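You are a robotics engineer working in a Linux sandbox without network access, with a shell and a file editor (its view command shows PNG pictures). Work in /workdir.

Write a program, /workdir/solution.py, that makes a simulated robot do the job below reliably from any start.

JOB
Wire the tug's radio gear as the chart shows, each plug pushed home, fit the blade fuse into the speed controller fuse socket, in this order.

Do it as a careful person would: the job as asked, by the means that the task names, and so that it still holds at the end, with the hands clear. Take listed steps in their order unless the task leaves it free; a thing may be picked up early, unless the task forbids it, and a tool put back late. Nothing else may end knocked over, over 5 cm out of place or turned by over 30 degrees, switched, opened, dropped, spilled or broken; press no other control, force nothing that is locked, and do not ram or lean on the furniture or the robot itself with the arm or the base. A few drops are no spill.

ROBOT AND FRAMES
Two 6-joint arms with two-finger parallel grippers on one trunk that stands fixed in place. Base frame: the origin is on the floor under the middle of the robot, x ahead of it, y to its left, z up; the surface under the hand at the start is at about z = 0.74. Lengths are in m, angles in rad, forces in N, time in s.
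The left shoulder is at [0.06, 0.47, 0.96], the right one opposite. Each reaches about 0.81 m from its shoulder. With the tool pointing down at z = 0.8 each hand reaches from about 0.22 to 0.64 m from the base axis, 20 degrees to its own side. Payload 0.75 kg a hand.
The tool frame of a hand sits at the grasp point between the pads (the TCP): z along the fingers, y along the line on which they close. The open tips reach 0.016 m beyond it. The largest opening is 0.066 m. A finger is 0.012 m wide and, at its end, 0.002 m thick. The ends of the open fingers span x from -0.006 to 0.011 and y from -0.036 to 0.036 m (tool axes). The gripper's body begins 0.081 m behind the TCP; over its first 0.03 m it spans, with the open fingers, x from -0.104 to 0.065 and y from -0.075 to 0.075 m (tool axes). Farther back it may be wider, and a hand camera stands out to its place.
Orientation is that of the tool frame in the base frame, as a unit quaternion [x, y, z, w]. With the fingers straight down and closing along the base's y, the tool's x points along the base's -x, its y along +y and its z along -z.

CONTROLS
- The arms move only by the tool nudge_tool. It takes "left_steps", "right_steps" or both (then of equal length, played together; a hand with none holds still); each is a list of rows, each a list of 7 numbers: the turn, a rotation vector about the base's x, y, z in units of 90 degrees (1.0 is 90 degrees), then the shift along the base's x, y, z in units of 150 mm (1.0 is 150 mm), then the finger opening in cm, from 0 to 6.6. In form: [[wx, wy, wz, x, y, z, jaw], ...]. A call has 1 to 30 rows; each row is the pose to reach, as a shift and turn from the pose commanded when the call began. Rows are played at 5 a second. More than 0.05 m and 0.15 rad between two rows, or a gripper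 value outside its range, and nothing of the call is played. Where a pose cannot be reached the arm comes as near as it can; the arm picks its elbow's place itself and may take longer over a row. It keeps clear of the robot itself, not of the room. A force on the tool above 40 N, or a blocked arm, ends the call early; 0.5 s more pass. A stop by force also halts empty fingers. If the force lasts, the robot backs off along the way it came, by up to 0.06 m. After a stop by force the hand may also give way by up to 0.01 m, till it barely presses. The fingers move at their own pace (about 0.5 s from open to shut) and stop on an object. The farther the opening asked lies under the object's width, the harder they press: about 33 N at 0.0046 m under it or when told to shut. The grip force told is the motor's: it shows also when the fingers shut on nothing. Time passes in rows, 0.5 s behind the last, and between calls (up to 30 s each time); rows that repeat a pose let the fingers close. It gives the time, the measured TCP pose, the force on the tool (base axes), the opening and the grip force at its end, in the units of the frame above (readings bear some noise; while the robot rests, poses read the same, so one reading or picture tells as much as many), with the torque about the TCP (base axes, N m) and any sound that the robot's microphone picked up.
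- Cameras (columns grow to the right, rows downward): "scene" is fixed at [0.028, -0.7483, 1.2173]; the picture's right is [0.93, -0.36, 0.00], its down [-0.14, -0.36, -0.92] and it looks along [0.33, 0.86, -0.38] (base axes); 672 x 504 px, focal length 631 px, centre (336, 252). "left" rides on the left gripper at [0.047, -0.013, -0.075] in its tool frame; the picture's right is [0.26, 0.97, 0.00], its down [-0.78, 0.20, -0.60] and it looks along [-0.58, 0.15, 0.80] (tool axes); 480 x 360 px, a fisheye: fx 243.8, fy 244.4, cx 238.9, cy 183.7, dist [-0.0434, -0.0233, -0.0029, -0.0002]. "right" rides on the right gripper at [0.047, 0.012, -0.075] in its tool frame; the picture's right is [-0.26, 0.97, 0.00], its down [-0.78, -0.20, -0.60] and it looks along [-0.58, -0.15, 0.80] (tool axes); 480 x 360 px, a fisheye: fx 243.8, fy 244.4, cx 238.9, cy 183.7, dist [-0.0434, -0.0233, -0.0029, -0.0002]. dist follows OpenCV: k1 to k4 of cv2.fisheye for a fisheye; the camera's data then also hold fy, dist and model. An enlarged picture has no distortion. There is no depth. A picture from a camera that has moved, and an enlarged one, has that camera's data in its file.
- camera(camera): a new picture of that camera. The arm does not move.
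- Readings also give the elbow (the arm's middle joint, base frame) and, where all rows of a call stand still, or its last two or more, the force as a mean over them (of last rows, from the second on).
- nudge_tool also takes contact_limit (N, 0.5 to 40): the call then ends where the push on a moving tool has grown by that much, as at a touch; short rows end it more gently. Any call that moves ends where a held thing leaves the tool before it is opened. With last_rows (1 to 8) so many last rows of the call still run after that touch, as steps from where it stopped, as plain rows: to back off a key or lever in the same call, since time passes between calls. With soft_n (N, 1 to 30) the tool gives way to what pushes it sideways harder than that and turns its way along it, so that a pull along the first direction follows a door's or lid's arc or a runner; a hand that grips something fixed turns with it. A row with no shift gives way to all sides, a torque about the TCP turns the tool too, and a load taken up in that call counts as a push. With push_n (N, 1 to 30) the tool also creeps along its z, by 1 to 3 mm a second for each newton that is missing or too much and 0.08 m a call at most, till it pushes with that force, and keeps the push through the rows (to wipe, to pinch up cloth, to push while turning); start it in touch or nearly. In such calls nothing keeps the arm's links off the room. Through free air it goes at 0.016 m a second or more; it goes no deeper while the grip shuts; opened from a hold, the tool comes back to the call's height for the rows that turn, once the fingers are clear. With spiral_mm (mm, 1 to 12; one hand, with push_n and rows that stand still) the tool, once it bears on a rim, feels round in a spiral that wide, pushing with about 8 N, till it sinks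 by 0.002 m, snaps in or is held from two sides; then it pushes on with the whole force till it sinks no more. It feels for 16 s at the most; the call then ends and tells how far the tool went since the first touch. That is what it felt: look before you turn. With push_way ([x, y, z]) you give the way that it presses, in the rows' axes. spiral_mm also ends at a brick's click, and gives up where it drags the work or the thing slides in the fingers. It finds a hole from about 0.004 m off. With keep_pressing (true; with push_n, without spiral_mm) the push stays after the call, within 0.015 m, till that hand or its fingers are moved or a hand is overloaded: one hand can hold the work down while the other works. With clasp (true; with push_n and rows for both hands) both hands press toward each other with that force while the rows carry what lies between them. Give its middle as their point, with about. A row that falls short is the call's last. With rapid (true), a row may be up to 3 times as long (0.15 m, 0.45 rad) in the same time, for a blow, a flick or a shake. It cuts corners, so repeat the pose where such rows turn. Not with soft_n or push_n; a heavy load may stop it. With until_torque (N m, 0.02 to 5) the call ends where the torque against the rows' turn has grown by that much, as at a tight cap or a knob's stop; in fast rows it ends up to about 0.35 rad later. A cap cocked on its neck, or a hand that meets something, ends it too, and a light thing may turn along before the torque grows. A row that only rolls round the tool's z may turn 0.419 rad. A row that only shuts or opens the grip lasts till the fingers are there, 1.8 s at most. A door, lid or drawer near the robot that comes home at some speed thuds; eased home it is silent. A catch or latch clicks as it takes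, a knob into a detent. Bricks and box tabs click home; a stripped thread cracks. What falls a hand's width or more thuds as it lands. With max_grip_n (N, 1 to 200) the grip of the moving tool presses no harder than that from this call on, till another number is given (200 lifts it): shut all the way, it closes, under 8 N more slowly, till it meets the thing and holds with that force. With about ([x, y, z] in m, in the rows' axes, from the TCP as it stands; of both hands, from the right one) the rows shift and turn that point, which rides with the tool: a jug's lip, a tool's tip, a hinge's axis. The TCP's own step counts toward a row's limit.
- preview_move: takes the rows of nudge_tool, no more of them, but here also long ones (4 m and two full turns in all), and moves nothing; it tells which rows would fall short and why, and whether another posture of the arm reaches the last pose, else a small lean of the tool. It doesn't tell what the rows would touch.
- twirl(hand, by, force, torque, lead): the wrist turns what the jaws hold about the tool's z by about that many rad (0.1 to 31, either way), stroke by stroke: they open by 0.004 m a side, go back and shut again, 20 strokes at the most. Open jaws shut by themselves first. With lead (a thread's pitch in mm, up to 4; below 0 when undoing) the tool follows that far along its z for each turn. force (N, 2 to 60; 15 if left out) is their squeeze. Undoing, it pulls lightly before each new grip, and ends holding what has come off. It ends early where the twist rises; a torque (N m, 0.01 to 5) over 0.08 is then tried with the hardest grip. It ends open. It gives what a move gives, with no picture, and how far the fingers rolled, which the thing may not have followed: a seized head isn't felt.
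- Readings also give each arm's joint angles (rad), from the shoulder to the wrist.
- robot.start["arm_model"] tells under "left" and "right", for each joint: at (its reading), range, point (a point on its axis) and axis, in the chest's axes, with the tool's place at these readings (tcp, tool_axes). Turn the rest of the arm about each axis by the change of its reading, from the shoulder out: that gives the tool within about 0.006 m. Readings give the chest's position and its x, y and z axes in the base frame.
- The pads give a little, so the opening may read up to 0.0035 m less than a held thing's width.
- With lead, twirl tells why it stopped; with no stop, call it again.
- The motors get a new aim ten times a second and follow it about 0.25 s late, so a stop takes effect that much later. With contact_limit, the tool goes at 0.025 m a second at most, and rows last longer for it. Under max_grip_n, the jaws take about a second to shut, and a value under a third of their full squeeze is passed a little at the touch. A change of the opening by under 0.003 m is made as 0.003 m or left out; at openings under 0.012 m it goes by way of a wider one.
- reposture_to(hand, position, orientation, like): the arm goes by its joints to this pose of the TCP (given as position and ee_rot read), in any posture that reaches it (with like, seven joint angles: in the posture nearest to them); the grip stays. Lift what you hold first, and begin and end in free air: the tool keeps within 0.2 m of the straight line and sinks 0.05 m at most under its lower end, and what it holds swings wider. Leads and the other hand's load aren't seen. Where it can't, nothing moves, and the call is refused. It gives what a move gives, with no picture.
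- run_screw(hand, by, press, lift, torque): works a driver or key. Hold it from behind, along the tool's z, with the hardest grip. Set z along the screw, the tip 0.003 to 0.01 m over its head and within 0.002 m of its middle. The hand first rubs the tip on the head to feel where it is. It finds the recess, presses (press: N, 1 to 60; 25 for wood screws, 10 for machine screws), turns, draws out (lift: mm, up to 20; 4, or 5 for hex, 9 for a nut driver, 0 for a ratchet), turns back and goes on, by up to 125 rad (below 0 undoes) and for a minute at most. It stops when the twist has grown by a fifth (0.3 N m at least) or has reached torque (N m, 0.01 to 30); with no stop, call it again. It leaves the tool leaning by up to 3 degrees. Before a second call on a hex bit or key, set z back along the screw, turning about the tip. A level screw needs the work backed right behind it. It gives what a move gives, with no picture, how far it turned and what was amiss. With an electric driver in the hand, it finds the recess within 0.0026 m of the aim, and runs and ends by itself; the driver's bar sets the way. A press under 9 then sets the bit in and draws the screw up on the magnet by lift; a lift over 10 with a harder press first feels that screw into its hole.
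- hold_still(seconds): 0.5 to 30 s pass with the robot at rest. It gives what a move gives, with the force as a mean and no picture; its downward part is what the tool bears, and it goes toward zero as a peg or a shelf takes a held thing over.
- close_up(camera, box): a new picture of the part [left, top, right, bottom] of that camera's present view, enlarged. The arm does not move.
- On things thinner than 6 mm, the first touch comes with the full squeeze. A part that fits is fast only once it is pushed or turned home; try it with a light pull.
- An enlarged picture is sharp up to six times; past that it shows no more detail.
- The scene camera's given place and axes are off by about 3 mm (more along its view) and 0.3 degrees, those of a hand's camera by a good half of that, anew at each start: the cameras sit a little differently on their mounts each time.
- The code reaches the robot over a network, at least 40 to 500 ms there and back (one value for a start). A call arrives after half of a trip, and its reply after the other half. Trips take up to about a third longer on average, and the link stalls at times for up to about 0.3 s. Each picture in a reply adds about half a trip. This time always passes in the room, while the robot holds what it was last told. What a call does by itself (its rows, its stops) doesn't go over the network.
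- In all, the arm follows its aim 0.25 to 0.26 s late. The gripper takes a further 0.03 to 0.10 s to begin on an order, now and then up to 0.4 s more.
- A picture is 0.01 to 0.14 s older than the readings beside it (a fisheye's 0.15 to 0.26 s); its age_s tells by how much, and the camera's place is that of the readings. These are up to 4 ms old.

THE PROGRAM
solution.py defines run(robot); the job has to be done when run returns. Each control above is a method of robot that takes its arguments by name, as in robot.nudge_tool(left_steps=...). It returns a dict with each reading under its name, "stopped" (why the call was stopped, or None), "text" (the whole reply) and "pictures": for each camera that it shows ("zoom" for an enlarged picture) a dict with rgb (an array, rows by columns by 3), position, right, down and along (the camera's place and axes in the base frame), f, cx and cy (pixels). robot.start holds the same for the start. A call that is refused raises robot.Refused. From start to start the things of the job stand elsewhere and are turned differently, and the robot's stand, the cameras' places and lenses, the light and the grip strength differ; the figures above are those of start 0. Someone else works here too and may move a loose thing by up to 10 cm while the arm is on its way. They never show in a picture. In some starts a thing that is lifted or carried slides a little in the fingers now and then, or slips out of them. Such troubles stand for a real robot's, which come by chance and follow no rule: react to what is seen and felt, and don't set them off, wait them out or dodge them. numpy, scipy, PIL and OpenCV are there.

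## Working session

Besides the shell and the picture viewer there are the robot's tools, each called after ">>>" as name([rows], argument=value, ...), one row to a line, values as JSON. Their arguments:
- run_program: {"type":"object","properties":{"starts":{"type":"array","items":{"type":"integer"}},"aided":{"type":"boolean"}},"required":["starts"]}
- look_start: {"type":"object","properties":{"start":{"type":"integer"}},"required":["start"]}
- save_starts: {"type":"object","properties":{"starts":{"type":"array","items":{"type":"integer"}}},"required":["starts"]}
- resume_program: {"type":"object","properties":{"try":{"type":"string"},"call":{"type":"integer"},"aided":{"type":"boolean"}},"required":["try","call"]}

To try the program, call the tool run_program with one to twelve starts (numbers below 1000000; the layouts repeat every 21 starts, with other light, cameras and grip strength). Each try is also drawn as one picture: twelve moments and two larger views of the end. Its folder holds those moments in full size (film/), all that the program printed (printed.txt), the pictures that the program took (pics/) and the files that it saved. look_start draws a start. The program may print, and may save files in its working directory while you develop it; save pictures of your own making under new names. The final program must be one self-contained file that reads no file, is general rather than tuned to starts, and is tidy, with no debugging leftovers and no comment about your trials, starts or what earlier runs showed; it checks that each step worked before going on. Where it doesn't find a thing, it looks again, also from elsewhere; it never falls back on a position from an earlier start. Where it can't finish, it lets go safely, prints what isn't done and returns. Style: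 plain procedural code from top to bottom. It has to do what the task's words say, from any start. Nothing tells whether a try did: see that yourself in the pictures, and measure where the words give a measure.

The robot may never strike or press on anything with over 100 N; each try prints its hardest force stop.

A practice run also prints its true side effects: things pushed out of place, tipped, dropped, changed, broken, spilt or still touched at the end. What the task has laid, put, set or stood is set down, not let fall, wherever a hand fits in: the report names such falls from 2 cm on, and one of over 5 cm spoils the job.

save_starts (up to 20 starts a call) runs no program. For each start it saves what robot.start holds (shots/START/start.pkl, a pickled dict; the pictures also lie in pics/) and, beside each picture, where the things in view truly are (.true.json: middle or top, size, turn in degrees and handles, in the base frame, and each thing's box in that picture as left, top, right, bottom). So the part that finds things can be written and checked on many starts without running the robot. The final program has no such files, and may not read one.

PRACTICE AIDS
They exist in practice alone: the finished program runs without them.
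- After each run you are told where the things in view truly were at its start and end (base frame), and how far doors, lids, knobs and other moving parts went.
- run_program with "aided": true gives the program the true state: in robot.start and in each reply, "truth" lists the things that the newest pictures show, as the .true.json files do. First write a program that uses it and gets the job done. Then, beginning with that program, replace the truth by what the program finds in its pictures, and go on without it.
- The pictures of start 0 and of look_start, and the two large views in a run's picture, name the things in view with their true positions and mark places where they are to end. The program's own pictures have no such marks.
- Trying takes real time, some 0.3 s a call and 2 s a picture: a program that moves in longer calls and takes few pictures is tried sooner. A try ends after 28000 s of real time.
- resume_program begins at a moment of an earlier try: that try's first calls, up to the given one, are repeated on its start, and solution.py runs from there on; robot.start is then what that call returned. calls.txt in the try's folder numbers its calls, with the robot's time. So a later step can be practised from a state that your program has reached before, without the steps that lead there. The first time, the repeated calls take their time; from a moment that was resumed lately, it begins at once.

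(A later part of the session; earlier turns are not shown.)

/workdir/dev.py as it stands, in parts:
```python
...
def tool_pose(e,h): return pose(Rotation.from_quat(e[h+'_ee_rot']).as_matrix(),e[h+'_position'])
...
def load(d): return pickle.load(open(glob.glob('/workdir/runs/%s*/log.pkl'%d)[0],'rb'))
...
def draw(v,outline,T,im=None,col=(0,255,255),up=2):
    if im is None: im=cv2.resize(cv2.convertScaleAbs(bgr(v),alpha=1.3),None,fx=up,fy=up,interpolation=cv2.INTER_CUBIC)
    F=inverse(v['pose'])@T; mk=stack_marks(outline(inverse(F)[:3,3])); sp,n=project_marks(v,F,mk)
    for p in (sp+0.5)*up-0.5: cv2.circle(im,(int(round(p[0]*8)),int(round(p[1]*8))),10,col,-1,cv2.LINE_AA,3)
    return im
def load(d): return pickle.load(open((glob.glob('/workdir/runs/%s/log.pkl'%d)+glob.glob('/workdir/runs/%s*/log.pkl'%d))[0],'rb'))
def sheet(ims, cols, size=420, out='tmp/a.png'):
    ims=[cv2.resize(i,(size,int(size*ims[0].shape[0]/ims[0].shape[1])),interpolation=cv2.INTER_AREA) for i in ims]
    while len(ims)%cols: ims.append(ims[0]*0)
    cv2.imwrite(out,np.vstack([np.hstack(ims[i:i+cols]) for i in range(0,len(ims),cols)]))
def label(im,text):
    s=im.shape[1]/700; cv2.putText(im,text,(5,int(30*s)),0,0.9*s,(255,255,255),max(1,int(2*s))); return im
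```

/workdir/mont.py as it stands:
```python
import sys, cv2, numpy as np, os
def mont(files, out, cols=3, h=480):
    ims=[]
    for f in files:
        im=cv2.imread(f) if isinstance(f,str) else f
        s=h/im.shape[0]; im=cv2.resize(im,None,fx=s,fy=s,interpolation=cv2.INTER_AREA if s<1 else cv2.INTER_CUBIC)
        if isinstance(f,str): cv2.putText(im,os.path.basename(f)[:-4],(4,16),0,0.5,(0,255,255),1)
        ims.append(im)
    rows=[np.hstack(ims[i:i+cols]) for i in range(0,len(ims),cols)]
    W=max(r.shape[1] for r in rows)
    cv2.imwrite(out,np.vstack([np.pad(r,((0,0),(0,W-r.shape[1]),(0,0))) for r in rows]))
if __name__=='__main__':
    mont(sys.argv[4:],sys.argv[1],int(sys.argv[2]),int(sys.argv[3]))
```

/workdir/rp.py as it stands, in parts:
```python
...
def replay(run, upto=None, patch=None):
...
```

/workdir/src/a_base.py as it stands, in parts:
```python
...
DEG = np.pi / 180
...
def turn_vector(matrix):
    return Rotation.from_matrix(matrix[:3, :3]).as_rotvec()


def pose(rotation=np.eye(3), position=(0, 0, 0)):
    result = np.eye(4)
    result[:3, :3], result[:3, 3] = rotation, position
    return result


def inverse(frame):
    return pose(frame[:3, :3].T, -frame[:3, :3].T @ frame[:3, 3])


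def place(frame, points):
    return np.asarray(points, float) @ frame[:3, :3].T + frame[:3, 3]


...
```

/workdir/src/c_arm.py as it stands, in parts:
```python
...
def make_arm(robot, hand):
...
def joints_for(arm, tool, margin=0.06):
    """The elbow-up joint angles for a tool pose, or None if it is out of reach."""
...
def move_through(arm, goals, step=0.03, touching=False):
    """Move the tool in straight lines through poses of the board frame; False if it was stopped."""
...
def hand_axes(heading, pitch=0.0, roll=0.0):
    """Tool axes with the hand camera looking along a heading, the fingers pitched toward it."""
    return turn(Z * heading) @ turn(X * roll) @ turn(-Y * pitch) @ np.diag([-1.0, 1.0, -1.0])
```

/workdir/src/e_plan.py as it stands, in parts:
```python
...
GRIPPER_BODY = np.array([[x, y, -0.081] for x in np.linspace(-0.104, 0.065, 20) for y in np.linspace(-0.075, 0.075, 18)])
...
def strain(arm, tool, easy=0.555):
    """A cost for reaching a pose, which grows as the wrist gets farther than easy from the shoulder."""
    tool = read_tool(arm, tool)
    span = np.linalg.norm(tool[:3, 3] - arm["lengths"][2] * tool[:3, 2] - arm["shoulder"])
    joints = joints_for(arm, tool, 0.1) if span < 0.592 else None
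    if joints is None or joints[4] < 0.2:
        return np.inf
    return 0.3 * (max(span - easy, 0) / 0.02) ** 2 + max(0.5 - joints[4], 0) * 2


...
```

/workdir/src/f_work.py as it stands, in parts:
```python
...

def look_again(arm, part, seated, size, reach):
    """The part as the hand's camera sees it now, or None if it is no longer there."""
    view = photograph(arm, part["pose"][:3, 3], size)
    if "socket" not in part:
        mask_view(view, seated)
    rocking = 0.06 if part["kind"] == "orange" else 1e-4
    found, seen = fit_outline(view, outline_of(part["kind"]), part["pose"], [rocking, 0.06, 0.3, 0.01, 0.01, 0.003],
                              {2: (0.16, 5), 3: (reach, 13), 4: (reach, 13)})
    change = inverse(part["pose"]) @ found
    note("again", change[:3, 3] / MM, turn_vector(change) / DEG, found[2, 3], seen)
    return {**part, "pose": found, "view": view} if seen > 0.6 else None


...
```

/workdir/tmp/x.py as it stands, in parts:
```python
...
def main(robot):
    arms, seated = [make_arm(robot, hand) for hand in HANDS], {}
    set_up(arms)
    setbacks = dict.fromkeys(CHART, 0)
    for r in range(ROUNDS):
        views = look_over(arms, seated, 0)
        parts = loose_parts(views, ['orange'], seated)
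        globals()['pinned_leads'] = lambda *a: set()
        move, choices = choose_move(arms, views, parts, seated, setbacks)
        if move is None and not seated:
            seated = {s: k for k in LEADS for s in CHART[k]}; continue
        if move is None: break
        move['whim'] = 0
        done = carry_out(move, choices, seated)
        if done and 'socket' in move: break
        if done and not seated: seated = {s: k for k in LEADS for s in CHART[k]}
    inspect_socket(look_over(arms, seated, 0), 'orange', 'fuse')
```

View /workdir/tmp/a.png

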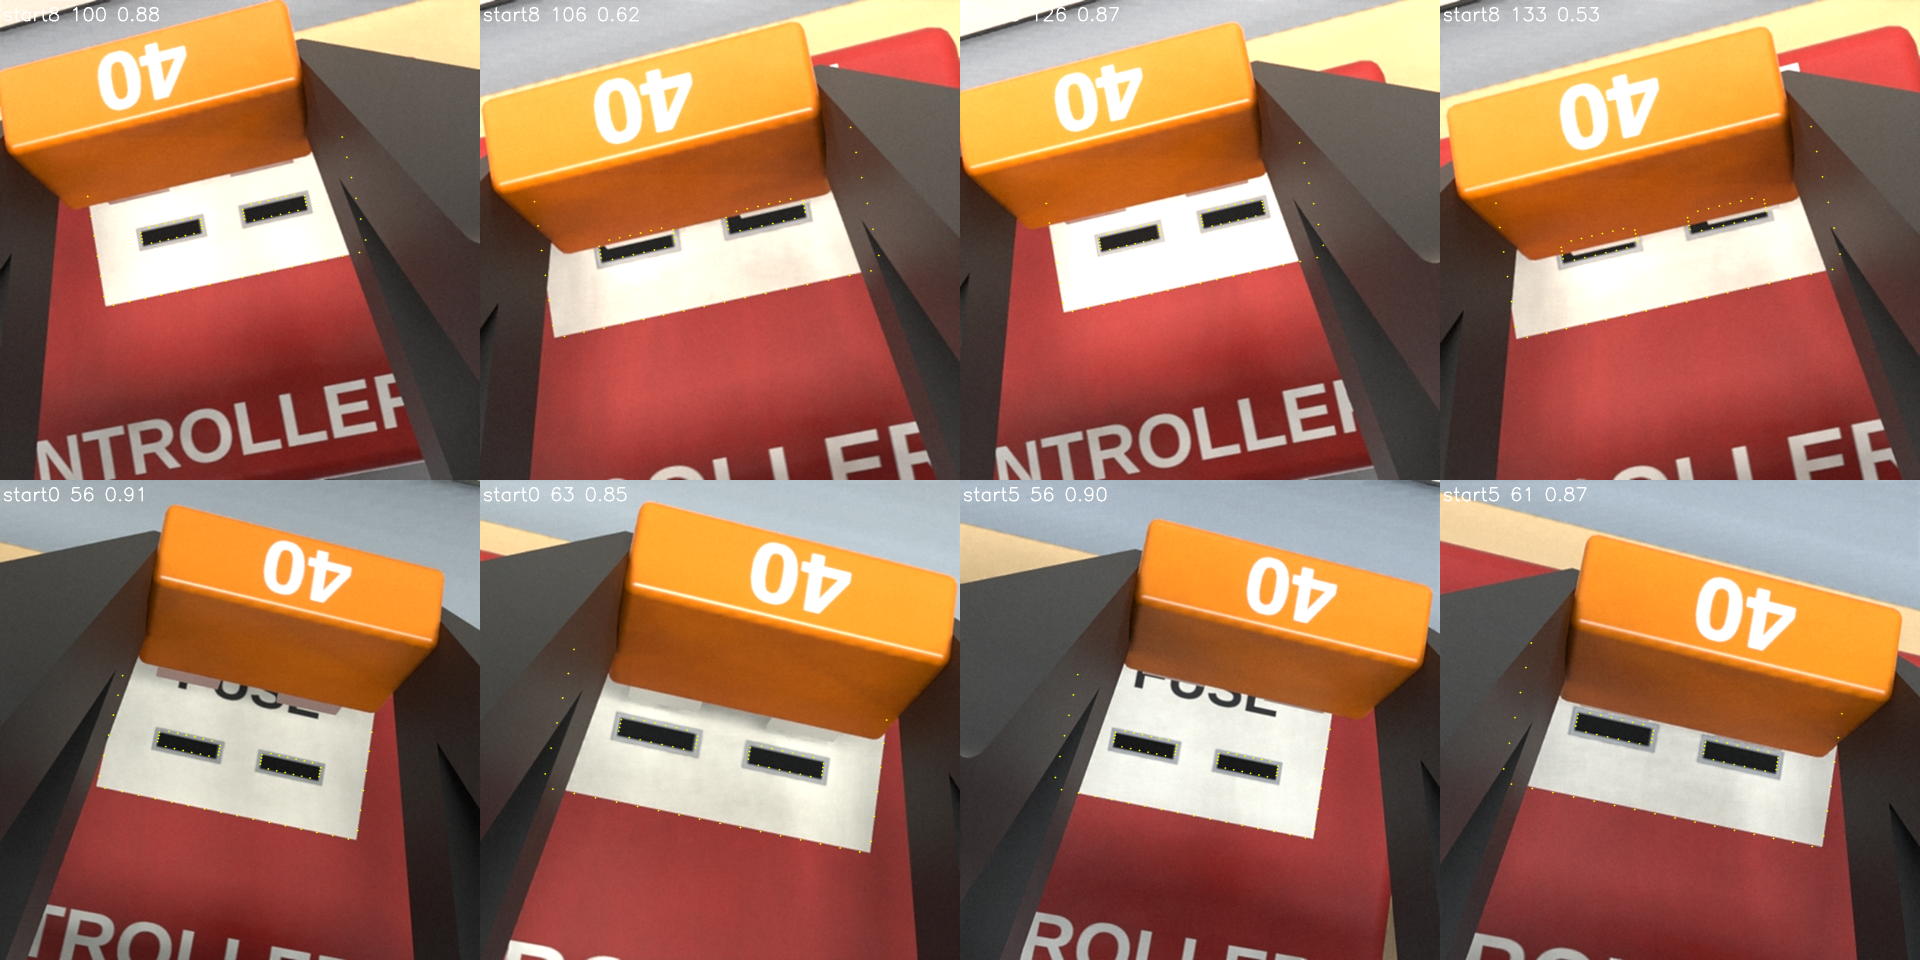

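```bash
cd /workdir; grep -h "land True" runs/023_start8/notes.txt | cut -c1-170 | tail -42; grep -h "land True" runs/023_start5/notes.txt | cut -c1-170 | tail -14
```

```text
[69]      land True [-2.9 -9.5 10.3 -0.6 -3.2 -3. ] [-0.2  2.   2.2] [ 2.4 21.2  3.9  1.   2.7  2.3]
[77]      land True [  6.7  10.1 -10.1  -2.5  -1.6   5.5] [-0.3 -3.6 -2.1] [ 2.4 21.2  3.9  1.   2.7  2.3]
[91]      land True [ -1.3  -3.6   2.6  13.8  -1.3 -10.8] [0.4 0.5 2.2] [ 3.  19.5 10.5  2.5  5.5  3.5]
[97]      land True [ 2.5 -1.6 -9.4  0.2 11.5 -2.1] [0.5 1.  4.2] [ 3.  19.5 10.5  2.5  5.5  3.5]
[98]      land True [ 1.7  3.3 -8.  -2.5  7.6 -1.6] [0.6 0.7 1. ] [ 2.  20.1  6.7  2.4  1.6  2.7]
[101]      land True [ 1.4 -1.1 -4.2 -5.9  4.5  4.2] [0.7 0.8 2.7] [ 2.7 18.8  9.9  2.4  4.7  3.3]
[102]      land True [ 0.7 -1.   9.6 -2.7 -1.2 10.3] [-1.7 -1.4 -2.6] [ 2.7 19.3 11.6  0.8  6.5  1.6]
[103]      land True [ 0.8 -0.7 -3.  -3.3  3.1  2.8] [0.5 0.5 1.8] [ 2.9 19.7  7.7  1.8  6.   5.2]
[104]      land True [-1.3 -0.6  3.1 -2.3 -3.5  0.4] [ 0.2 -0.5 -0.5] [ 3.3 20.   6.5  3.2  4.7  5.2]
[107]      land True [-0.9 -1.3  1.  -0.8  3.1  1.4] [ 0.4 -1.2  0.5] [ 2.7 20.2  5.3  3.8  3.3  5.2]
[108]      land True [ 3.   1.  -2.9  0.2 -1.2  3.9] [-0.8  2.2  0.4] [ 3.1 20.8  5.7  3.8  2.1  4.7]
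[109]      land True [ 0.5  1.4 -7.7  1.9  3.9 -1.4] [0.9 1.  1.7] [ 1.9 20.3  4.5  3.7  1.6  5.2]
[110]      land True [ 0.4 -0.9 -1.8 -8.5 -6.   5.2] [1.  1.8 2.1] [ 2.1 20.9  7.6  3.7  1.6  4.7]
[111]      land True [ -0.2   2.5  -5.5  15.3   7.1 -16.7] [-0.5 -0.5 -1.1] [ 2.1 20.5  8.3  0.8  1.6  2.6]
[112]      land True [-0.2 -8.4  4.5 -0.4  1.8  5.6] [-0.  -0.7  3.6] [ 2.1 19.5 10.5  0.8  1.6  1. ]
[122]      land True [-0.2  9.6 -6.3 -0.1 -2.4 -5.7] [ 0.6  0.9 -3.6] [ 2.1 19.5 10.5  0.8  1.6  1. ]
[123]      land True [ 0.9  4.2  6.6 -7.  -0.3  1.9] [-1.1 -1.3 -4.3] [ 2.1 19.5 10.5  0.8  1.6  1. ]
[124]      land True [ 0.7  3.1 -6.8  3.1  1.6  2. ] [0.4 1.2 0.2] [ 2.1 21.2  7.9  3.6  1.8  1. ]
[127]      land True [ 0.7 -4.9  4.8  8.5 -0.4 -9.3] [-1.5 -0.2  0.5] [ 2.4 22.5  5.2  2.3  1.8  1.9]
[128]      land True [ 1.5  3.8  2.  -3.7  2.6  1.3] [-0.9 -0.6 -2.7] [ 2.4 24.5  3.3  3.8  1.6  5.2]
[129]      land True [-0.9  2.2 -5.4  1.9 -0.8 -4.5] [1.  0.7 0.4] [ 3.  23.   4.1  2.3  1.6  4.7]
[130]      land True [ 0.9 -0.1 -4.6  3.3  0.5 -7.1] [0.2 1.3 1.4] [ 2.7 23.9  3.2  1.5  1.6  2.9]
[131]      land True [ 0.7 -2.6  2.9  1.5  5.5  0. ] [-0.7 -1.2  0.4] [ 2.3 23.8  5.   2.8  1.6  5.2]
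[134]      land True [-0.4  4.9 -0.2 -9.8 -1.7  7.9] [ 0.7 -0.3 -2. ] [ 2.6 23.8  3.9  3.4  1.6  5.2]
[135]      land True [ 0.8 -2.3  2.1 -2.4  1.5  5. ] [-0.3 -0.2  0.9] [ 2.6 21.9  3.8  0.8  1.6  2.1]
[136]      land True [ 0.5 -2.9  4.3  2.8  3.1 -1.6] [-1.  -1.1 -0.1] [ 2.6 21.   3.8  1.7  1.6  4.1]
[137]      land True [ 0.2 -2.6  2.1  7.4  1.3 -7.3] [-0.9 -0.4  0.1] [ 2.8 22.1  5.5  0.8  2.9  3.4]
[138]      land True [ 0.1 -1.5  0.5  0.8 -5.7  0.5] [-0.1  1.2  0.7] [ 2.8 23.1  6.4  3.7  3.4  5.2]
[139]      land True [ 0.9 -4.6  1.7 -6.9 -1.3  6.6] [0.3 0.7 2.9] [ 2.8 23.7  6.6  3.8  1.6  5.1]
[148]      land True [  0.8   7.8 -17.3  14.5  15.6  -7.6] [ 0.7  0.4 -0.2] [ 2.8 23.7  6.6  3.8  1.6  5.1]
[151]      land True [ -0.1  14.8 -21.8  21.1  10.4 -25.4] [ 0.9  1.4 -3.5] [ 2.8 23.7  6.6  3.8  1.6  5.1]
[152]      land True [-0.6  3.9  2.2  9.  -0.1 -6. ] [-1.2 -1.  -4.1] [ 2.7 17.8 15.3  3.8  5.8  5.2]
[153]      land True [ -0.2   4.4 -10.1  -6.9   2.1   8.1] [2.2 1.3 1.6] [ 2.7 19.4 14.4  3.8  5.8  5.2]
[154]      land True [-0.8 -2.5  2.6  7.8  0.2 -5.2] [-0.6 -0.7 -0.2] [ 2.7 21.1 10.4  1.   5.8  2. ]
[155]      land True [-0.9 -3.6  3.3 -1.2  1.5 -1.5] [ 0.2 -1.1  1.1] [ 2.7 20.1  9.3  0.8  5.9  1. ]
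[158]      land True [-0.4 -6.6 11.9 -7.9 -3.5  8.3] [-0.8 -1.5  0.6] [ 3.1 21.6 10.7  0.8  5.9  1.6]
[159]      land True [ 2.4 -3.4  5.9 -0.9  5.3  5.4] [-1.7 -0.9  0.1] [ 3.2 24.2  5.9  0.8  4.5  1. ]
[160]      land True [ 1.8 -0.6  1.7 -0.9  2.1  1.3] [-0.9  0.1 -0.1] [ 3.2 25.6  8.3  1.1  2.4  3.2]
[161]      land True [  0.4  -0.1  -2.7   6.8   1.4 -11.2] [-0.3  0.5  0.4] [ 3.9 25.8  8.9  1.5  3.2  3.7]
[162]      land True [ 0.1 -1.6 -3.2 -5.   0.4  5.9] [1.1 0.8 2.7] [ 4.1 25.9  7.9  0.8  3.8  1. ]
[171]      land True [  1.1   6.5 -11.3  -5.1   5.3  11.3] [1.5 1.3 0.6] [ 4.1 25.9  7.9  0.8  3.8  1. ]
[177]      land True [   3.4  -27.2 -120.2  147.3  189.8 -179.2] [-2.5 -1.9 39.5] [ 4.1 25.9  7.9  0.8  3.8  1. ]
[47]      land True [-1.8  4.1  1.9  3.3  1.6 -0.9] [-1.3  0.1 -1.8] [ 3.6 22.4  6.1  0.8  4.6  1. ]
[48]      land True [ 0.3  0.2 -2.1  2.2  0.5 -4.6] [ 0.8 -0.4  0.6] [ 4.3 20.7  6.9  0.8  4.   1.4]
[49]      land True [-5.6 -3.2 -3.  -1.6 11.6  1. ] [0.1 2.  2.8] [ 4.1 20.8  6.1  1.6  4.2  3.3]
[54]      land True [ 1.8 -1.3  3.2 -5.3 -2.8 -2.4] [-0.7 -0.9  0.2] [ 4.1 20.8  6.1  1.6  4.2  3.3]
[57]      land True [ 1.1 -3.   3.6 -1.1 -3.4 -1.9] [-0.8 -0.7  0.6] [ 3.4 20.8  4.8  0.8  5.3  4.2]
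[58]      land True [-1.   0.   1.8  0.4 -1.1  0.9] [ 0.   0.6 -0.7] [ 3.  22.   3.3  0.8  4.   5. ]
[59]      land True [ 1.6 -0.   2.7 -7.   2.4  3.3] [-0.5  0.2 -0.2] [ 2.6 22.   4.1  0.8  4.4  4.6]
[62]      land True [ 0.4 -0.9  3.7 -2.  -4.1 -1.7] [-0.6 -0.3 -0.6] [ 2.  22.   5.1  0.8  3.4  5.2]
[63]      land True [ 0.6  0.1 -0.4 -8.2  4.6  6.8] [0.6 0.5 1. ] [ 2.1 22.3  6.6  1.5  1.8  5.2]
[64]      land True [ 0.3  0.2 -0.4 -1.6 -2.8  0.6] [ 0.1 -0.8  0.2] [ 2.1 22.3  6.5  3.8  1.6  2.5]
[65]      land True [-0.2 -0.5  0.1  2.6 -5.  -2.1] [-0.1 -0.9 -0. ] [ 2.1 22.3  6.5  3.8  1.6  2.8]
[66]      land True [-0.  -0.7 -0.1 -1.  -1.1  3.2] [ 0.2 -0.3  0.6] [ 2.1 22.3  6.5  2.7  3.6  2. ]
[67]      land True [-0.2 -1.2 -3.6 -3.8 -0.  -7.8] [ 1.2 -0.8  2.4] [ 2.1 22.3  6.5  2.3  4.1  1. ]
[82]      land True [  0.9   0.1  -5.8 -10.2   7.1   3. ] [ 1.6 -0.4  3.1] [ 2.1 22.3  6.5  2.3  4.1  1. ]
```

```bash
cd /workdir; grep "<17" runs/023_start8/notes.txt; grep -h "robot's body\|would meet" runs/*/notes.txt | cut -c1-220 | head; cat > t18.py <<'E'
from dev import *
L=load('023_start8')
class R: start=L[0]
a=make_arm(R,'right')
print(a['shoulder'],a['lengths'],a['limits'])
for n in range(171,178):
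    e=L[n]
    if 'right_position' in e:
        T=tool_pose(e,'right'); print(n,T[:3,3],'z',T[:3,2],'x',T[:3,0],'wrist',T[:3,3]-a['lengths'][2]*T[:3,2],'elbow',e['right_elbow'],e['right_joint angles'])
import rp
ims=[]
for run,ns in (('023_start8',(54,64)),('023_start0',(91,)),('023_start5',(87,))):
    fits,G=rp.replay(run)
    for f in fits:
        if f['n'] in ns and f['who'] in('look_again','inspect_socket'):
            ims.append(label(draw(f['view'],fuse_outline,f['pose']),'%d %.2f'%(f['n'],f['seen'])))
sheet(ims,4,480)
E
./py t18.py
```

```text
[174]    <174> None ["right hand out of reach, approached as far as the arm can: row 9 (row 9: the arm would meet the robot's body; short by 0.015 m and 0.0 rad)"]
[175]    <175> None ["right hand out of reach, approached as far as the arm can: row 1 (row 1: the arm would meet the robot's body; short by 0.019 m and 0.035 rad)"]
[174]    <174> None ["right hand out of reach, approached as far as the arm can: row 9 (row 9: the arm would meet the robot's body; short by 0.015 m and 0.0 rad)"]
[175]    <175> None ["right hand out of reach, approached as far as the arm can: row 1 (row 1: the arm would meet the robot's body; short by 0.019 m and 0.035 rad)"]
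[ 0.0602 -0.47    0.9599] [0.3059 0.3    0.1997] [[-3.0543  3.0543]
 [-1.8151  1.2217]
 [ 0.0349  3.1067]
 [-3.0543  3.0543]
 [-1.8326  2.1991]
 [-3.0543  3.0543]]
171 [ 0.5374 -0.0594  0.8599] z [ 0.7449  0.0217 -0.6668] x [ 0.6648 -0.1081  0.7392] wrist [ 0.3886 -0.0637  0.9931] elbow [0.2199, -0.2721, 1.1291] [0.89, 0.789, 0.0, 1.253, -0.99, 0.744, -1.515]
172 [ 0.4393 -0.0585  0.9077] z [ 0.7509  0.0241 -0.6599] x [ 0.658  -0.1116  0.7447] wrist [ 0.2893 -0.0633  1.0395] elbow [0.1611, -0.2911, 1.1869] [1.058, 0.539, 0.0, 1.545, -1.037, 0.845, -1.342]
173 [0.3213 0.0586 0.8566] z [ 0.6285  0.2555 -0.7347] x [ 0.1311 -0.9658 -0.2237] wrist [0.1958 0.0076 1.0033] elbow [0.1249, -0.242, 1.154] [1.293, 0.689, 0.0, 1.407, -0.897, 0.752, 0.258]
174 [0.2454 0.133  0.8163] z [ 0.485   0.4086 -0.7732] x [-0.6056 -0.481  -0.634 ] wrist [0.1485 0.0514 0.9707] elbow [0.104, -0.2091, 1.1129] [1.403, 0.852, 0.0, 1.213, -0.733, 0.658, 1.222]
175 [0.2458 0.134  0.8166] z [ 0.4867  0.4132 -0.7697] x [-0.603  -0.4786 -0.6382] wrist [0.1486 0.0515 0.9703] elbow [0.104, -0.2091, 1.1129] [1.403, 0.852, 0.0, 1.211, -0.74, 0.653, 1.229]
176 [0.2459 0.1352 0.817 ] z [ 0.487   0.4178 -0.767 ] x [-0.6043 -0.4729 -0.6413] wrist [0.1486 0.0518 0.9702] elbow [0.104, -0.2091, 1.1129] [1.403, 0.852, 0.0, 1.213, -0.749, 0.646, 1.239]
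177 [0.2347 0.1253 0.8895] z [ 0.4743  0.3495 -0.808 ] x [-0.6272 -0.5099 -0.5887] wrist [0.14   0.0555 1.0509] elbow [0.0971, -0.2271, 1.142] [1.419, 0.737, 0.0, 1.143, -0.574, 0.873, 1.033]
```

View /workdir/tmp/a.png

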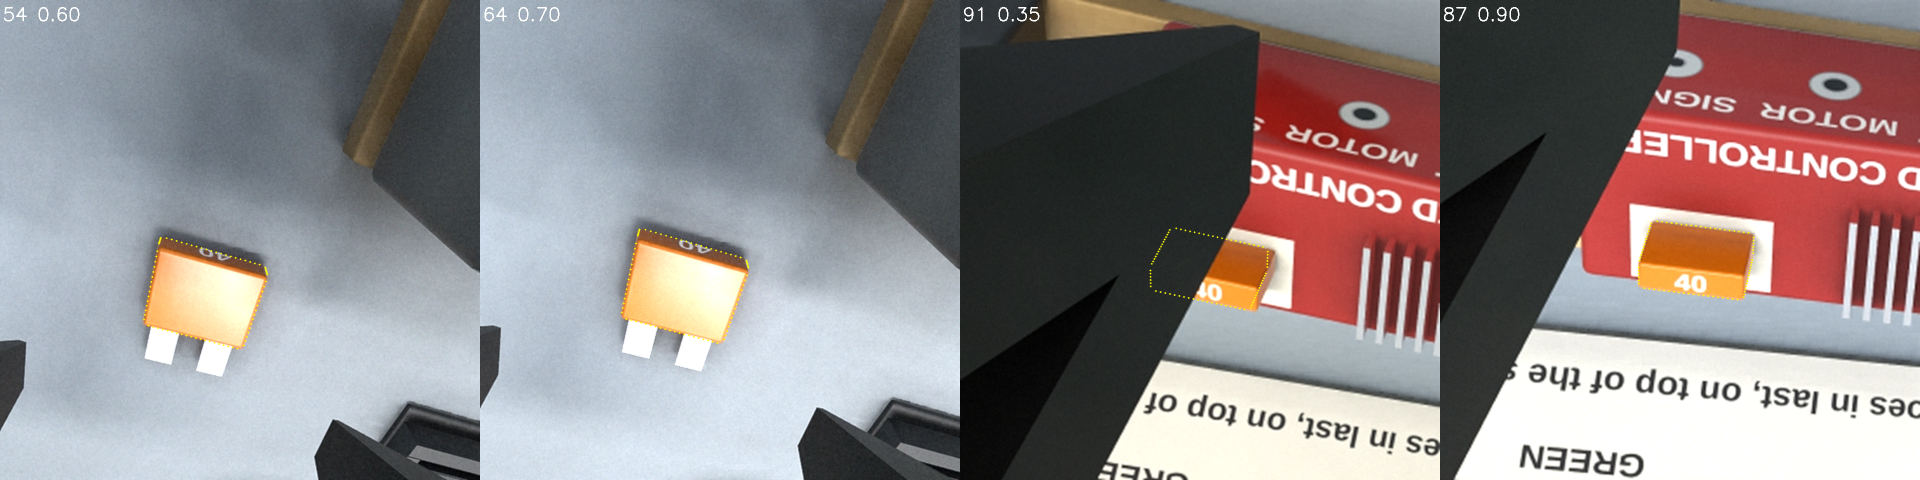

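```bash
cd /workdir; cat > x11.py <<'E'
def main(robot):
    arm = make_arm(robot, 'left'); other = make_arm(robot, 'right')
    move_through(other, [pose(hand_axes(0, 0), [0.3, -0.45, 1.1])], 0.045)
    out = []
    for heading in (0, 45, -45, 90, -90, 180):
        for pitch in (-20, 4, 28, 42):
            for y in (-0.2, -0.1, 0, 0.1, 0.2, 0.3):
                axes = hand_axes(heading * DEG, pitch * DEG)
                goals = [pose(axes, [x, y, 0.755]) for x in np.arange(0.40, 0.14, -0.01)]
                goals = [g for g in goals if joints_for(arm, g) is not None]
                if not goals: continue
                o = arm['tool']
                rows = [[*(turn_vector(p @ inverse(o)) / (np.pi / 2)), *((p[:3, 3] - o[:3, 3]) / 0.15), 4] for p in goals]
                try: r = robot.preview_move(left_steps=np.array(rows).tolist())
                except Exception as e: r = {'text': 'ERR ' + str(e)}
                out.append((heading, pitch, y, goals, r['text']))
    pickle.dump(out, open('prev.pkl', 'wb'))
E
./mk x11.py
```

```text
(no output)
```

>>> run_program(starts=[0], aided=true)

```text
start 0: the program ran to its end; ended at 24 s after 111 calls; force stops 0; side effects: none; picture: runs/024_start0/film.png
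truly, at the start (base frame, m): red lead middle [0.445, 0.166, 0.743]; red plug middle [0.407, 0.292, 0.747], turned 14.0 degrees; red plug middle [0.483, 0.04, 0.747], turned -3.0 degrees; yellow lead middle [0.265, 0.017, 0.743]; yellow plug middle [0.269, 0.199, 0.747], turned -8.0 degrees; yellow plug middle [0.261, -0.164, 0.747], turned -5.0 degrees; blue lead middle [0.448, -0.134, 0.743]; blue plug middle [0.421, 0.013, 0.746], turned -169.0 degrees; blue plug middle [0.474, -0.28, 0.746], turned 10.0 degrees; green lead middle [0.304, -0.076, 0.743]; green plug middle [0.282, 0.101, 0.746], turned 7.0 degrees; green plug middle [0.327, -0.254, 0.746], turned -172.0 degrees; blade fuse middle [0.345, 0.21, 0.744], turned 31.0 degrees; propeller nozzle middle [0.315, -0.41, 0.758], turned -90.0 degrees; new propeller middle [0.455, -0.4, 0.757], turned -90.0 degrees
truly, at the end (base frame, m): red lead middle [0.445, 0.166, 0.743]; red plug middle [0.407, 0.292, 0.747], turned 14.0 degrees; red plug middle [0.483, 0.04, 0.747], turned -3.0 degrees; yellow lead middle [0.265, 0.017, 0.743]; yellow plug middle [0.269, 0.199, 0.747], turned -8.0 degrees; yellow plug middle [0.261, -0.164, 0.747], turned -5.0 degrees; blue lead middle [0.448, -0.134, 0.743]; blue plug middle [0.421, 0.013, 0.746], turned -169.0 degrees; blue plug middle [0.474, -0.28, 0.746], turned 10.0 degrees; green lead middle [0.304, -0.076, 0.743]; green plug middle [0.282, 0.101, 0.746], turned 7.0 degrees; green plug middle [0.327, -0.254, 0.746], turned -172.0 degrees; blade fuse middle [0.345, 0.21, 0.744], turned 31.0 degrees; propeller nozzle middle [0.315, -0.41, 0.758], turned -90.0 degrees; spinner nut middle [0.285, -0.54, 0.752], turned -90.0 degrees; knurled nut middle [0.285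, -0.6, 0.749], turned -90.0 degrees
```

```bash
cd /workdir; cat > t18.py <<'E'
from dev import *
import re
O=pickle.load(open('runs/024_start0/prev.pkl','rb'))
print(len(O)); print(O[0][4][:300]); 
for h,p,y,goals,t in O:
    if 'body' in t:
        m=re.search(r"row (\d+): the arm would meet the robot's body",t)
        if not m: print(h,p,y,t[:300]); continue
        g=goals[int(m.group(1))-1]; w=g[:3,3]-0.1997*g[:3,2]
        print(h,p,y,'x',round(g[0,3],2),'wrist',np.round(w,2))
E
./py t18.py | head -90
```

```text
110
left hand would fall short: row 17, 18, 19, 20 (row 17: the arm would meet the robot's body; short by 0.01 m and 0.0 rad; no clear posture reaches the last pose from here)
0 -20 0 x 0.18 wrist [0.25 0.   0.94]
0 -20 0.1 x 0.18 wrist [0.25 0.1  0.94]
0 -20 0.2 x 0.18 wrist [0.25 0.2  0.94]
0 -20 0.3 x 0.18 wrist [0.25 0.3  0.94]
0 4 -0.1 x 0.22 wrist [ 0.21 -0.1   0.95]
0 4 0 x 0.24 wrist [0.23 0.   0.95]
0 4 0.1 x 0.24 wrist [0.23 0.1  0.95]
0 4 0.2 x 0.24 wrist [0.23 0.2  0.95]
0 4 0.3 x 0.24 wrist [0.23 0.3  0.95]
0 28 -0.1 x 0.27 wrist [ 0.18 -0.1   0.93]
0 28 0 x 0.27 wrist [0.18 0.   0.93]
0 28 0.1 x 0.27 wrist [0.18 0.1  0.93]
0 28 0.2 x 0.27 wrist [0.18 0.2  0.93]
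0 28 0.3 x 0.27 wrist [0.18 0.3  0.93]
0 42 -0.1 x 0.25 wrist [ 0.12 -0.1   0.9 ]
0 42 0 x 0.27 wrist [0.14 0.   0.9 ]
0 42 0.1 x 0.28 wrist [0.15 0.1  0.9 ]
0 42 0.2 x 0.29 wrist [0.16 0.2  0.9 ]
45 -20 -0.1 x 0.22 wrist [ 0.27 -0.05  0.94]
45 -20 0 x 0.22 wrist [0.27 0.05 0.94]
45 -20 0.1 x 0.22 wrist [0.27 0.15 0.94]
45 -20 0.2 x 0.22 wrist [0.27 0.25 0.94]
45 -20 0.3 x 0.22 wrist [0.27 0.35 0.94]
45 4 -0.1 x 0.18 wrist [ 0.17 -0.11  0.95]
45 4 0 x 0.24 wrist [ 0.23 -0.01  0.95]
45 4 0.1 x 0.24 wrist [0.23 0.09 0.95]
45 4 0.2 x 0.24 wrist [0.23 0.19 0.95]
45 4 0.3 x 0.24 wrist [0.23 0.29 0.95]
45 28 0 x 0.27 wrist [ 0.2  -0.07  0.93]
45 28 0.1 x 0.27 wrist [0.2  0.03 0.93]
45 28 0.2 x 0.27 wrist [0.2  0.13 0.93]
45 28 0.3 x 0.27 wrist [0.2  0.23 0.93]
45 42 0 x 0.25 wrist [ 0.16 -0.09  0.9 ]
45 42 0.1 x 0.28 wrist [0.19 0.01 0.9 ]
45 42 0.2 x 0.28 wrist [0.19 0.11 0.9 ]
45 42 0.3 x 0.28 wrist [0.19 0.21 0.9 ]
-45 -20 0 x 0.22 wrist [ 0.27 -0.05  0.94]
-45 -20 0.1 x 0.22 wrist [0.27 0.05 0.94]
-45 -20 0.2 x 0.22 wrist [0.27 0.15 0.94]
-45 -20 0.3 x 0.22 wrist [0.27 0.25 0.94]
-45 4 -0.1 x 0.24 wrist [ 0.23 -0.09  0.95]
-45 4 0 x 0.24 wrist [0.23 0.01 0.95]
-45 4 0.1 x 0.24 wrist [0.23 0.11 0.95]
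-45 4 0.2 x 0.24 wrist [0.23 0.21 0.95]
-45 4 0.3 x 0.24 wrist [0.23 0.31 0.95]
-45 28 -0.1 x 0.26 wrist [ 0.19 -0.03  0.93]
-45 28 0 x 0.26 wrist [0.19 0.07 0.93]
-45 28 0.1 x 0.26 wrist [0.19 0.17 0.93]
-45 42 -0.1 x 0.28 wrist [ 0.19 -0.01  0.9 ]
-45 42 0 x 0.28 wrist [0.19 0.09 0.9 ]
90 -20 -0.1 x 0.25 wrist [ 0.25 -0.03  0.94]
90 -20 0 x 0.25 wrist [0.25 0.07 0.94]
90 -20 0.1 x 0.25 wrist [0.25 0.17 0.94]
90 -20 0.2 x 0.25 wrist [0.25 0.27 0.94]
90 -20 0.3 x 0.25 wrist [0.25 0.37 0.94]
90 4 0 x 0.25 wrist [ 0.25 -0.01  0.95]
90 4 0.1 x 0.25 wrist [0.25 0.09 0.95]
90 4 0.2 x 0.25 wrist [0.25 0.19 0.95]
90 4 0.3 x 0.25 wrist [0.25 0.29 0.95]
90 28 0 x 0.21 wrist [ 0.21 -0.09  0.93]
90 28 0.1 x 0.25 wrist [0.25 0.01 0.93]
90 28 0.2 x 0.25 wrist [0.25 0.11 0.93]
90 28 0.3 x 0.25 wrist [0.25 0.21 0.93]
90 42 0.1 x 0.25 wrist [ 0.25 -0.03  0.9 ]
90 42 0.2 x 0.25 wrist [0.25 0.07 0.9 ]
90 42 0.3 x 0.25 wrist [0.25 0.17 0.9 ]
-90 -20 0 x 0.25 wrist [ 0.25 -0.07  0.94]
-90 -20 0.1 x 0.25 wrist [0.25 0.03 0.94]
-90 -20 0.2 x 0.25 wrist [0.25 0.13 0.94]
-90 -20 0.3 x 0.25 wrist [0.25 0.23 0.94]
-90 4 -0.1 x 0.24 wrist [ 0.24 -0.09  0.95]
-90 4 0 x 0.24 wrist [0.24 0.01 0.95]
-90 4 0.1 x 0.24 wrist [0.24 0.11 0.95]
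-90 4 0.2 x 0.24 wrist [0.24 0.21 0.95]
-90 4 0.3 x 0.24 wrist [0.24 0.31 0.95]
-90 28 -0.2 x 0.15 wrist [ 0.15 -0.11  0.93]
-90 28 -0.1 x 0.25 wrist [ 0.25 -0.01  0.93]
-90 28 0 x 0.25 wrist [0.25 0.09 0.93]
-90 28 0.1 x 0.25 wrist [0.25 0.19 0.93]
-90 28 0.2 x 0.25 wrist [0.25 0.29 0.93]
-90 28 0.3 x 0.25 wrist [0.25 0.39 0.93]
-90 42 -0.2 x 0.25 wrist [ 0.25 -0.07  0.9 ]
-90 42 -0.1 x 0.25 wrist [0.25 0.03 0.9 ]
-90 42 0 x 0.25 wrist [0.25 0.13 0.9 ]
-90 42 0.1 x 0.25 wrist [0.25 0.23 0.9 ]
-90 42 0.2 x 0.25 wrist [0.25 0.33 0.9 ]
-90 42 0.3 x 0.21 wrist [0.21 0.43 0.9 ]
```

```bash
cd /workdir; cat > x11.py <<'E'
def main(robot):
    arm = make_arm(robot, 'left'); other = make_arm(robot, 'right')
    move_through(other, [pose(hand_axes(0, 0), [0.3, -0.45, 1.1])], 0.045)
    out = []
    for heading, pitch, roll in ((0, 0, 0), (0, 12, 0), (0, 28, 0), (0, 42, 0), (90, 0, 0), (90, 0, 10), (90, 0, 20), (90, 0, -10), (45, 12, 0), (135, 12, 0), (180, 0, 0), (-90, 12, 0), (-135, 12, 0)):
        for z in (0.75, 0.77, 0.79, 0.82, 0.86, 0.92, 1.0):
            for y in (0.1,):
                axes = hand_axes(heading * DEG, pitch * DEG, roll * DEG)
                goals = [pose(axes, [x, y, z]) for x in np.arange(0.295, 0.149, -0.005)]
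                goals = [g for g in goals if joints_for(arm, g) is not None]
                if not goals: continue
                o = arm['tool']
                rows = [[*(turn_vector(p @ inverse(o)) / (np.pi / 2)), *((p[:3, 3] - o[:3, 3]) / 0.15), 3] for p in goals]
                try: r = robot.preview_move(left_steps=np.array(rows).tolist())
                except Exception as e: r = {'text': 'ERR ' + str(e)}
                out.append((heading, pitch, roll, z, goals, r['text']))
    pickle.dump(out, open('prev.pkl', 'wb'))
E
./mk x11.py
```

```text
(no output)
```

>>> run_program(starts=[0], aided=true)

```text
start 0: the program ran to its end; ended at 20 s after 92 calls; force stops 0; side effects: none; picture: runs/025_start0/film.png
truly, at the start (base frame, m): red lead middle [0.445, 0.166, 0.743]; red plug middle [0.407, 0.292, 0.747], turned 14.0 degrees; red plug middle [0.483, 0.04, 0.747], turned -3.0 degrees; yellow lead middle [0.265, 0.017, 0.743]; yellow plug middle [0.269, 0.199, 0.747], turned -8.0 degrees; yellow plug middle [0.261, -0.164, 0.747], turned -5.0 degrees; blue lead middle [0.448, -0.134, 0.743]; blue plug middle [0.421, 0.013, 0.746], turned -169.0 degrees; blue plug middle [0.474, -0.28, 0.746], turned 10.0 degrees; green lead middle [0.304, -0.076, 0.743]; green plug middle [0.282, 0.101, 0.746], turned 7.0 degrees; green plug middle [0.327, -0.254, 0.746], turned -172.0 degrees; blade fuse middle [0.345, 0.21, 0.744], turned 31.0 degrees; propeller nozzle middle [0.315, -0.41, 0.758], turned -90.0 degrees; new propeller middle [0.455, -0.4, 0.757], turned -90.0 degrees
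truly, at the end (base frame, m): red lead middle [0.445, 0.166, 0.743]; red plug middle [0.407, 0.292, 0.747], turned 14.0 degrees; red plug middle [0.483, 0.04, 0.747], turned -3.0 degrees; yellow lead middle [0.265, 0.017, 0.743]; yellow plug middle [0.269, 0.199, 0.747], turned -8.0 degrees; yellow plug middle [0.261, -0.164, 0.747], turned -5.0 degrees; blue lead middle [0.448, -0.134, 0.743]; blue plug middle [0.421, 0.013, 0.746], turned -169.0 degrees; blue plug middle [0.474, -0.28, 0.746], turned 10.0 degrees; green lead middle [0.304, -0.076, 0.743]; green plug middle [0.282, 0.101, 0.746], turned 7.0 degrees; green plug middle [0.327, -0.254, 0.746], turned -172.0 degrees; blade fuse middle [0.345, 0.21, 0.744], turned 31.0 degrees; propeller nozzle middle [0.315, -0.41, 0.758], turned -90.0 degrees; spinner nut middle [0.285, -0.54, 0.752], turned -90.0 degrees; knurled nut middle [0.285, -0.6, 0.749], turned -90.0 degrees
```

```bash
cd /workdir; cat > t18.py <<'E'
from dev import *
import re
O=pickle.load(open('runs/025_start0/prev.pkl','rb'))
res={}
for h,p,r,z,goals,t in O:
    m=re.search(r"row (\d+): the arm would meet the robot's body",t)
    if m:
        g=goals[int(m.group(1))-1]; b=place(g,GRIPPER_BODY); k=np.argmin(b[:,0])
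        s='%.3f(%.3f,%.2f)'%(g[0,3],b[k,0],b[k,2])
    else: s='--' if 'short' not in t else t[:60]
    res.setdefault((h,p,r),[]).append(s)
for k,v in res.items(): print(k,*v)
import json
xs=[]
for s in range(21):
    T=json.load(open('shots/%d/pics/000_scene.true.json'%s))
    T=T if isinstance(T,list) else T.get('things',T)
    xs+=[(round(t['centre'][0],3),s,t['name'],t['yaw']) for t in T if 'plug' in t['name'] or t['name']=='blade fuse']
print(sorted(xs)[:24])
E
./py t18.py | head -90
```

```text
(0, 0, 0) 0.235(0.170,0.83) 0.200(0.135,0.85) 0.195(0.130,0.87) 0.185(0.120,0.90) -- -- --
(0, 12, 0) 0.255(0.175,0.82) 0.245(0.165,0.84) 0.210(0.130,0.86) 0.190(0.110,0.89) -- -- --
(0, 28, 0) 0.270(0.175,0.79) 0.270(0.175,0.81) 0.265(0.170,0.83) 0.195(0.100,0.86) -- -- --
(0, 42, 0) 0.295(0.192,0.77) 0.275(0.172,0.79) 0.275(0.172,0.81) 0.205(0.102,0.84) -- -- --
(90, 0, 0) 0.250(0.175,0.83) 0.235(0.160,0.85) 0.230(0.155,0.87) 0.220(0.145,0.90) -- -- --
(90, 0, 10) 0.225(0.165,0.84) 0.225(0.165,0.86) 0.225(0.165,0.88) 0.215(0.155,0.91) -- -- --
(90, 0, 20) 0.215(0.172,0.85) 0.215(0.172,0.87) 0.215(0.172,0.89) 0.215(0.172,0.92) -- -- --
(90, 0, -10) 0.265(0.177,0.82) 0.260(0.172,0.84) 0.240(0.152,0.86) 0.225(0.137,0.89) -- -- --
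(45, 12, 0) 0.250(0.140,0.82) 0.245(0.135,0.84) 0.240(0.130,0.86) 0.220(0.110,0.89) -- -- --
(135, 12, 0) left hand would fall short: row 1, 2, 3, 4, 5, 6, 7, 8, 9, 1 left hand would fall short: row 1, 2, 3, 4, 5, 6, 7, 8, 9, 1 left hand would fall short: row 1, 2, 3, 4, 5, 6, 7, 8, 9, 1 left hand would fall short: row 1, 2, 3, 4, 5, 6, 7, 8, 9, 1 left hand would fall short: row 1, 2, 3, 4, 5, 6, 7, 8, 9, 1 left hand would fall short: row 1, 2, 3, 4, 5, 6, 7, 8, 9, 1 left hand would fall short: row 1, 2, 3, 4, 5, 6, 7, 8, 9, 1
(180, 0, 0) left hand would fall short: row 1, 2, 3, 4, 5, 6, 7, 8, 9, 1 left hand would fall short: row 1, 2, 3, 4, 5, 6, 7, 8, 9, 1 left hand would fall short: row 1, 2, 3, 4, 5, 6, 7, 8, 9, 1 left hand would fall short: row 1, 2, 3, 4, 5, 6, 7, 8, 9, 1 left hand would fall short: row 1, 2, 3, 4, 5, 6, 7, 8, 9, 1 left hand would fall short: row 1, 2, 3, 4, 5, 6, 7, 8, 9, 1 left hand would fall short: row 1, 2, 3, 4, 5, 6, 7, 8, 9, 1
(-90, 12, 0) 0.245(0.170,0.83) 0.235(0.160,0.85) 0.230(0.155,0.87) 0.220(0.145,0.90) -- -- --
(-135, 12, 0) 0.225(0.112,0.85) 0.225(0.112,0.87) 0.220(0.107,0.89) 0.210(0.097,0.92) -- -- --
[(0.214, 1, 'yellow plug', -1.0), (0.215, 13, 'yellow plug', -1.0), (0.217, 18, 'red plug', -66.0), (0.222, 10, 'yellow plug', -1.0), (0.224, 19, 'green plug', 9.0), (0.226, 8, 'yellow plug', -5.0), (0.226, 12, 'yellow plug', -4.0), (0.227, 12, 'yellow plug', -7.0), (0.232, 15, 'yellow plug', 1.0), (0.234, 8, 'yellow plug', -8.0), (0.235, 4, 'yellow plug', -9.0), (0.237, 2, 'yellow plug', -13.0), (0.243, 13, 'green plug', 8.0), (0.244, 6, 'yellow plug', 12.0), (0.245, 20, 'yellow plug', -20.0), (0.247, 9, 'yellow plug', -168.0), (0.247, 20, 'green plug', 167.0), (0.251, 1, 'yellow plug', 2.0), (0.255, 19, 'yellow plug', -4.0), (0.256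, 13, 'yellow plug', 3.0), (0.257, 17, 'yellow plug', 14.0), (0.258, 18, 'yellow plug', -23.0), (0.261, 0, 'yellow plug', -5.0), (0.261, 10, 'yellow plug', 2.0)]
```

```bash
cd /workdir; cat > x11.py <<'E'
def main(robot):
    arm = make_arm(robot, 'left'); other = make_arm(robot, 'right')
    move_through(other, [pose(hand_axes(0, 0), [0.3, -0.45, 1.1])], 0.045)
    out = []; rng = np.random.default_rng(1)
    while len(out) < 500:
        heading, pitch, roll = rng.uniform(-180, 180), rng.uniform(-30, 45), rng.uniform(-40, 40)
        if rng.random() < 0.4: heading = rng.choice([-90, 90]) + rng.uniform(-25, 25)
        z, y, jaw = rng.choice([0.755, 0.755, 0.77, 0.79, 0.82]), rng.uniform(0, 0.35), rng.choice([2.3, 4.1])
        axes = hand_axes(heading * DEG, pitch * DEG, roll * DEG)
        goals = [pose(axes, [x, y, z]) for x in np.arange(0.305, 0.159, -0.005)]
        if any(joints_for(arm, g) is None for g in goals): continue
        o = arm['tool']
        rows = [[*(turn_vector(p @ inverse(o)) / (np.pi / 2)), *((p[:3, 3] - o[:3, 3]) / 0.15), jaw] for p in goals]
        try: r = robot.preview_move(left_steps=np.array(rows).tolist())
        except Exception as e: r = {'text': 'ERR ' + str(e)}
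        out.append((heading, pitch, roll, z, y, jaw, goals, r['text']))
    pickle.dump(out, open('prev.pkl', 'wb'))
E
./mk x11.py
```

```text
(no output)
```

>>> run_program(starts=[0], aided=true)

```text
start 0: the program ran to its end; ended at 97 s after 501 calls; force stops 0; side effects: none; picture: runs/026_start0/film.png
truly, at the start (base frame, m): red lead middle [0.445, 0.166, 0.743]; red plug middle [0.407, 0.292, 0.747], turned 14.0 degrees; red plug middle [0.483, 0.04, 0.747], turned -3.0 degrees; yellow lead middle [0.265, 0.017, 0.743]; yellow plug middle [0.269, 0.199, 0.747], turned -8.0 degrees; yellow plug middle [0.261, -0.164, 0.747], turned -5.0 degrees; blue lead middle [0.448, -0.134, 0.743]; blue plug middle [0.421, 0.013, 0.746], turned -169.0 degrees; blue plug middle [0.474, -0.28, 0.746], turned 10.0 degrees; green lead middle [0.304, -0.076, 0.743]; green plug middle [0.282, 0.101, 0.746], turned 7.0 degrees; green plug middle [0.327, -0.254, 0.746], turned -172.0 degrees; blade fuse middle [0.345, 0.21, 0.744], turned 31.0 degrees; propeller nozzle middle [0.315, -0.41, 0.758], turned -90.0 degrees; new propeller middle [0.455, -0.4, 0.757], turned -90.0 degrees
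truly, at the end (base frame, m): red lead middle [0.445, 0.166, 0.743]; red plug middle [0.407, 0.292, 0.747], turned 14.0 degrees; red plug middle [0.483, 0.04, 0.747], turned -3.0 degrees; yellow lead middle [0.265, 0.017, 0.743]; yellow plug middle [0.269, 0.199, 0.747], turned -8.0 degrees; yellow plug middle [0.261, -0.164, 0.747], turned -5.0 degrees; blue lead middle [0.448, -0.134, 0.743]; blue plug middle [0.421, 0.013, 0.746], turned -169.0 degrees; blue plug middle [0.474, -0.28, 0.746], turned 10.0 degrees; green lead middle [0.304, -0.076, 0.743]; green plug middle [0.282, 0.101, 0.746], turned 7.0 degrees; green plug middle [0.327, -0.254, 0.746], turned -172.0 degrees; blade fuse middle [0.345, 0.21, 0.744], turned 31.0 degrees; propeller nozzle middle [0.315, -0.41, 0.758], turned -90.0 degrees; spinner nut middle [0.285, -0.54, 0.752], turned -90.0 degrees; knurled nut middle [0.285, -0.6, 0.749], turned -90.0 degrees
```

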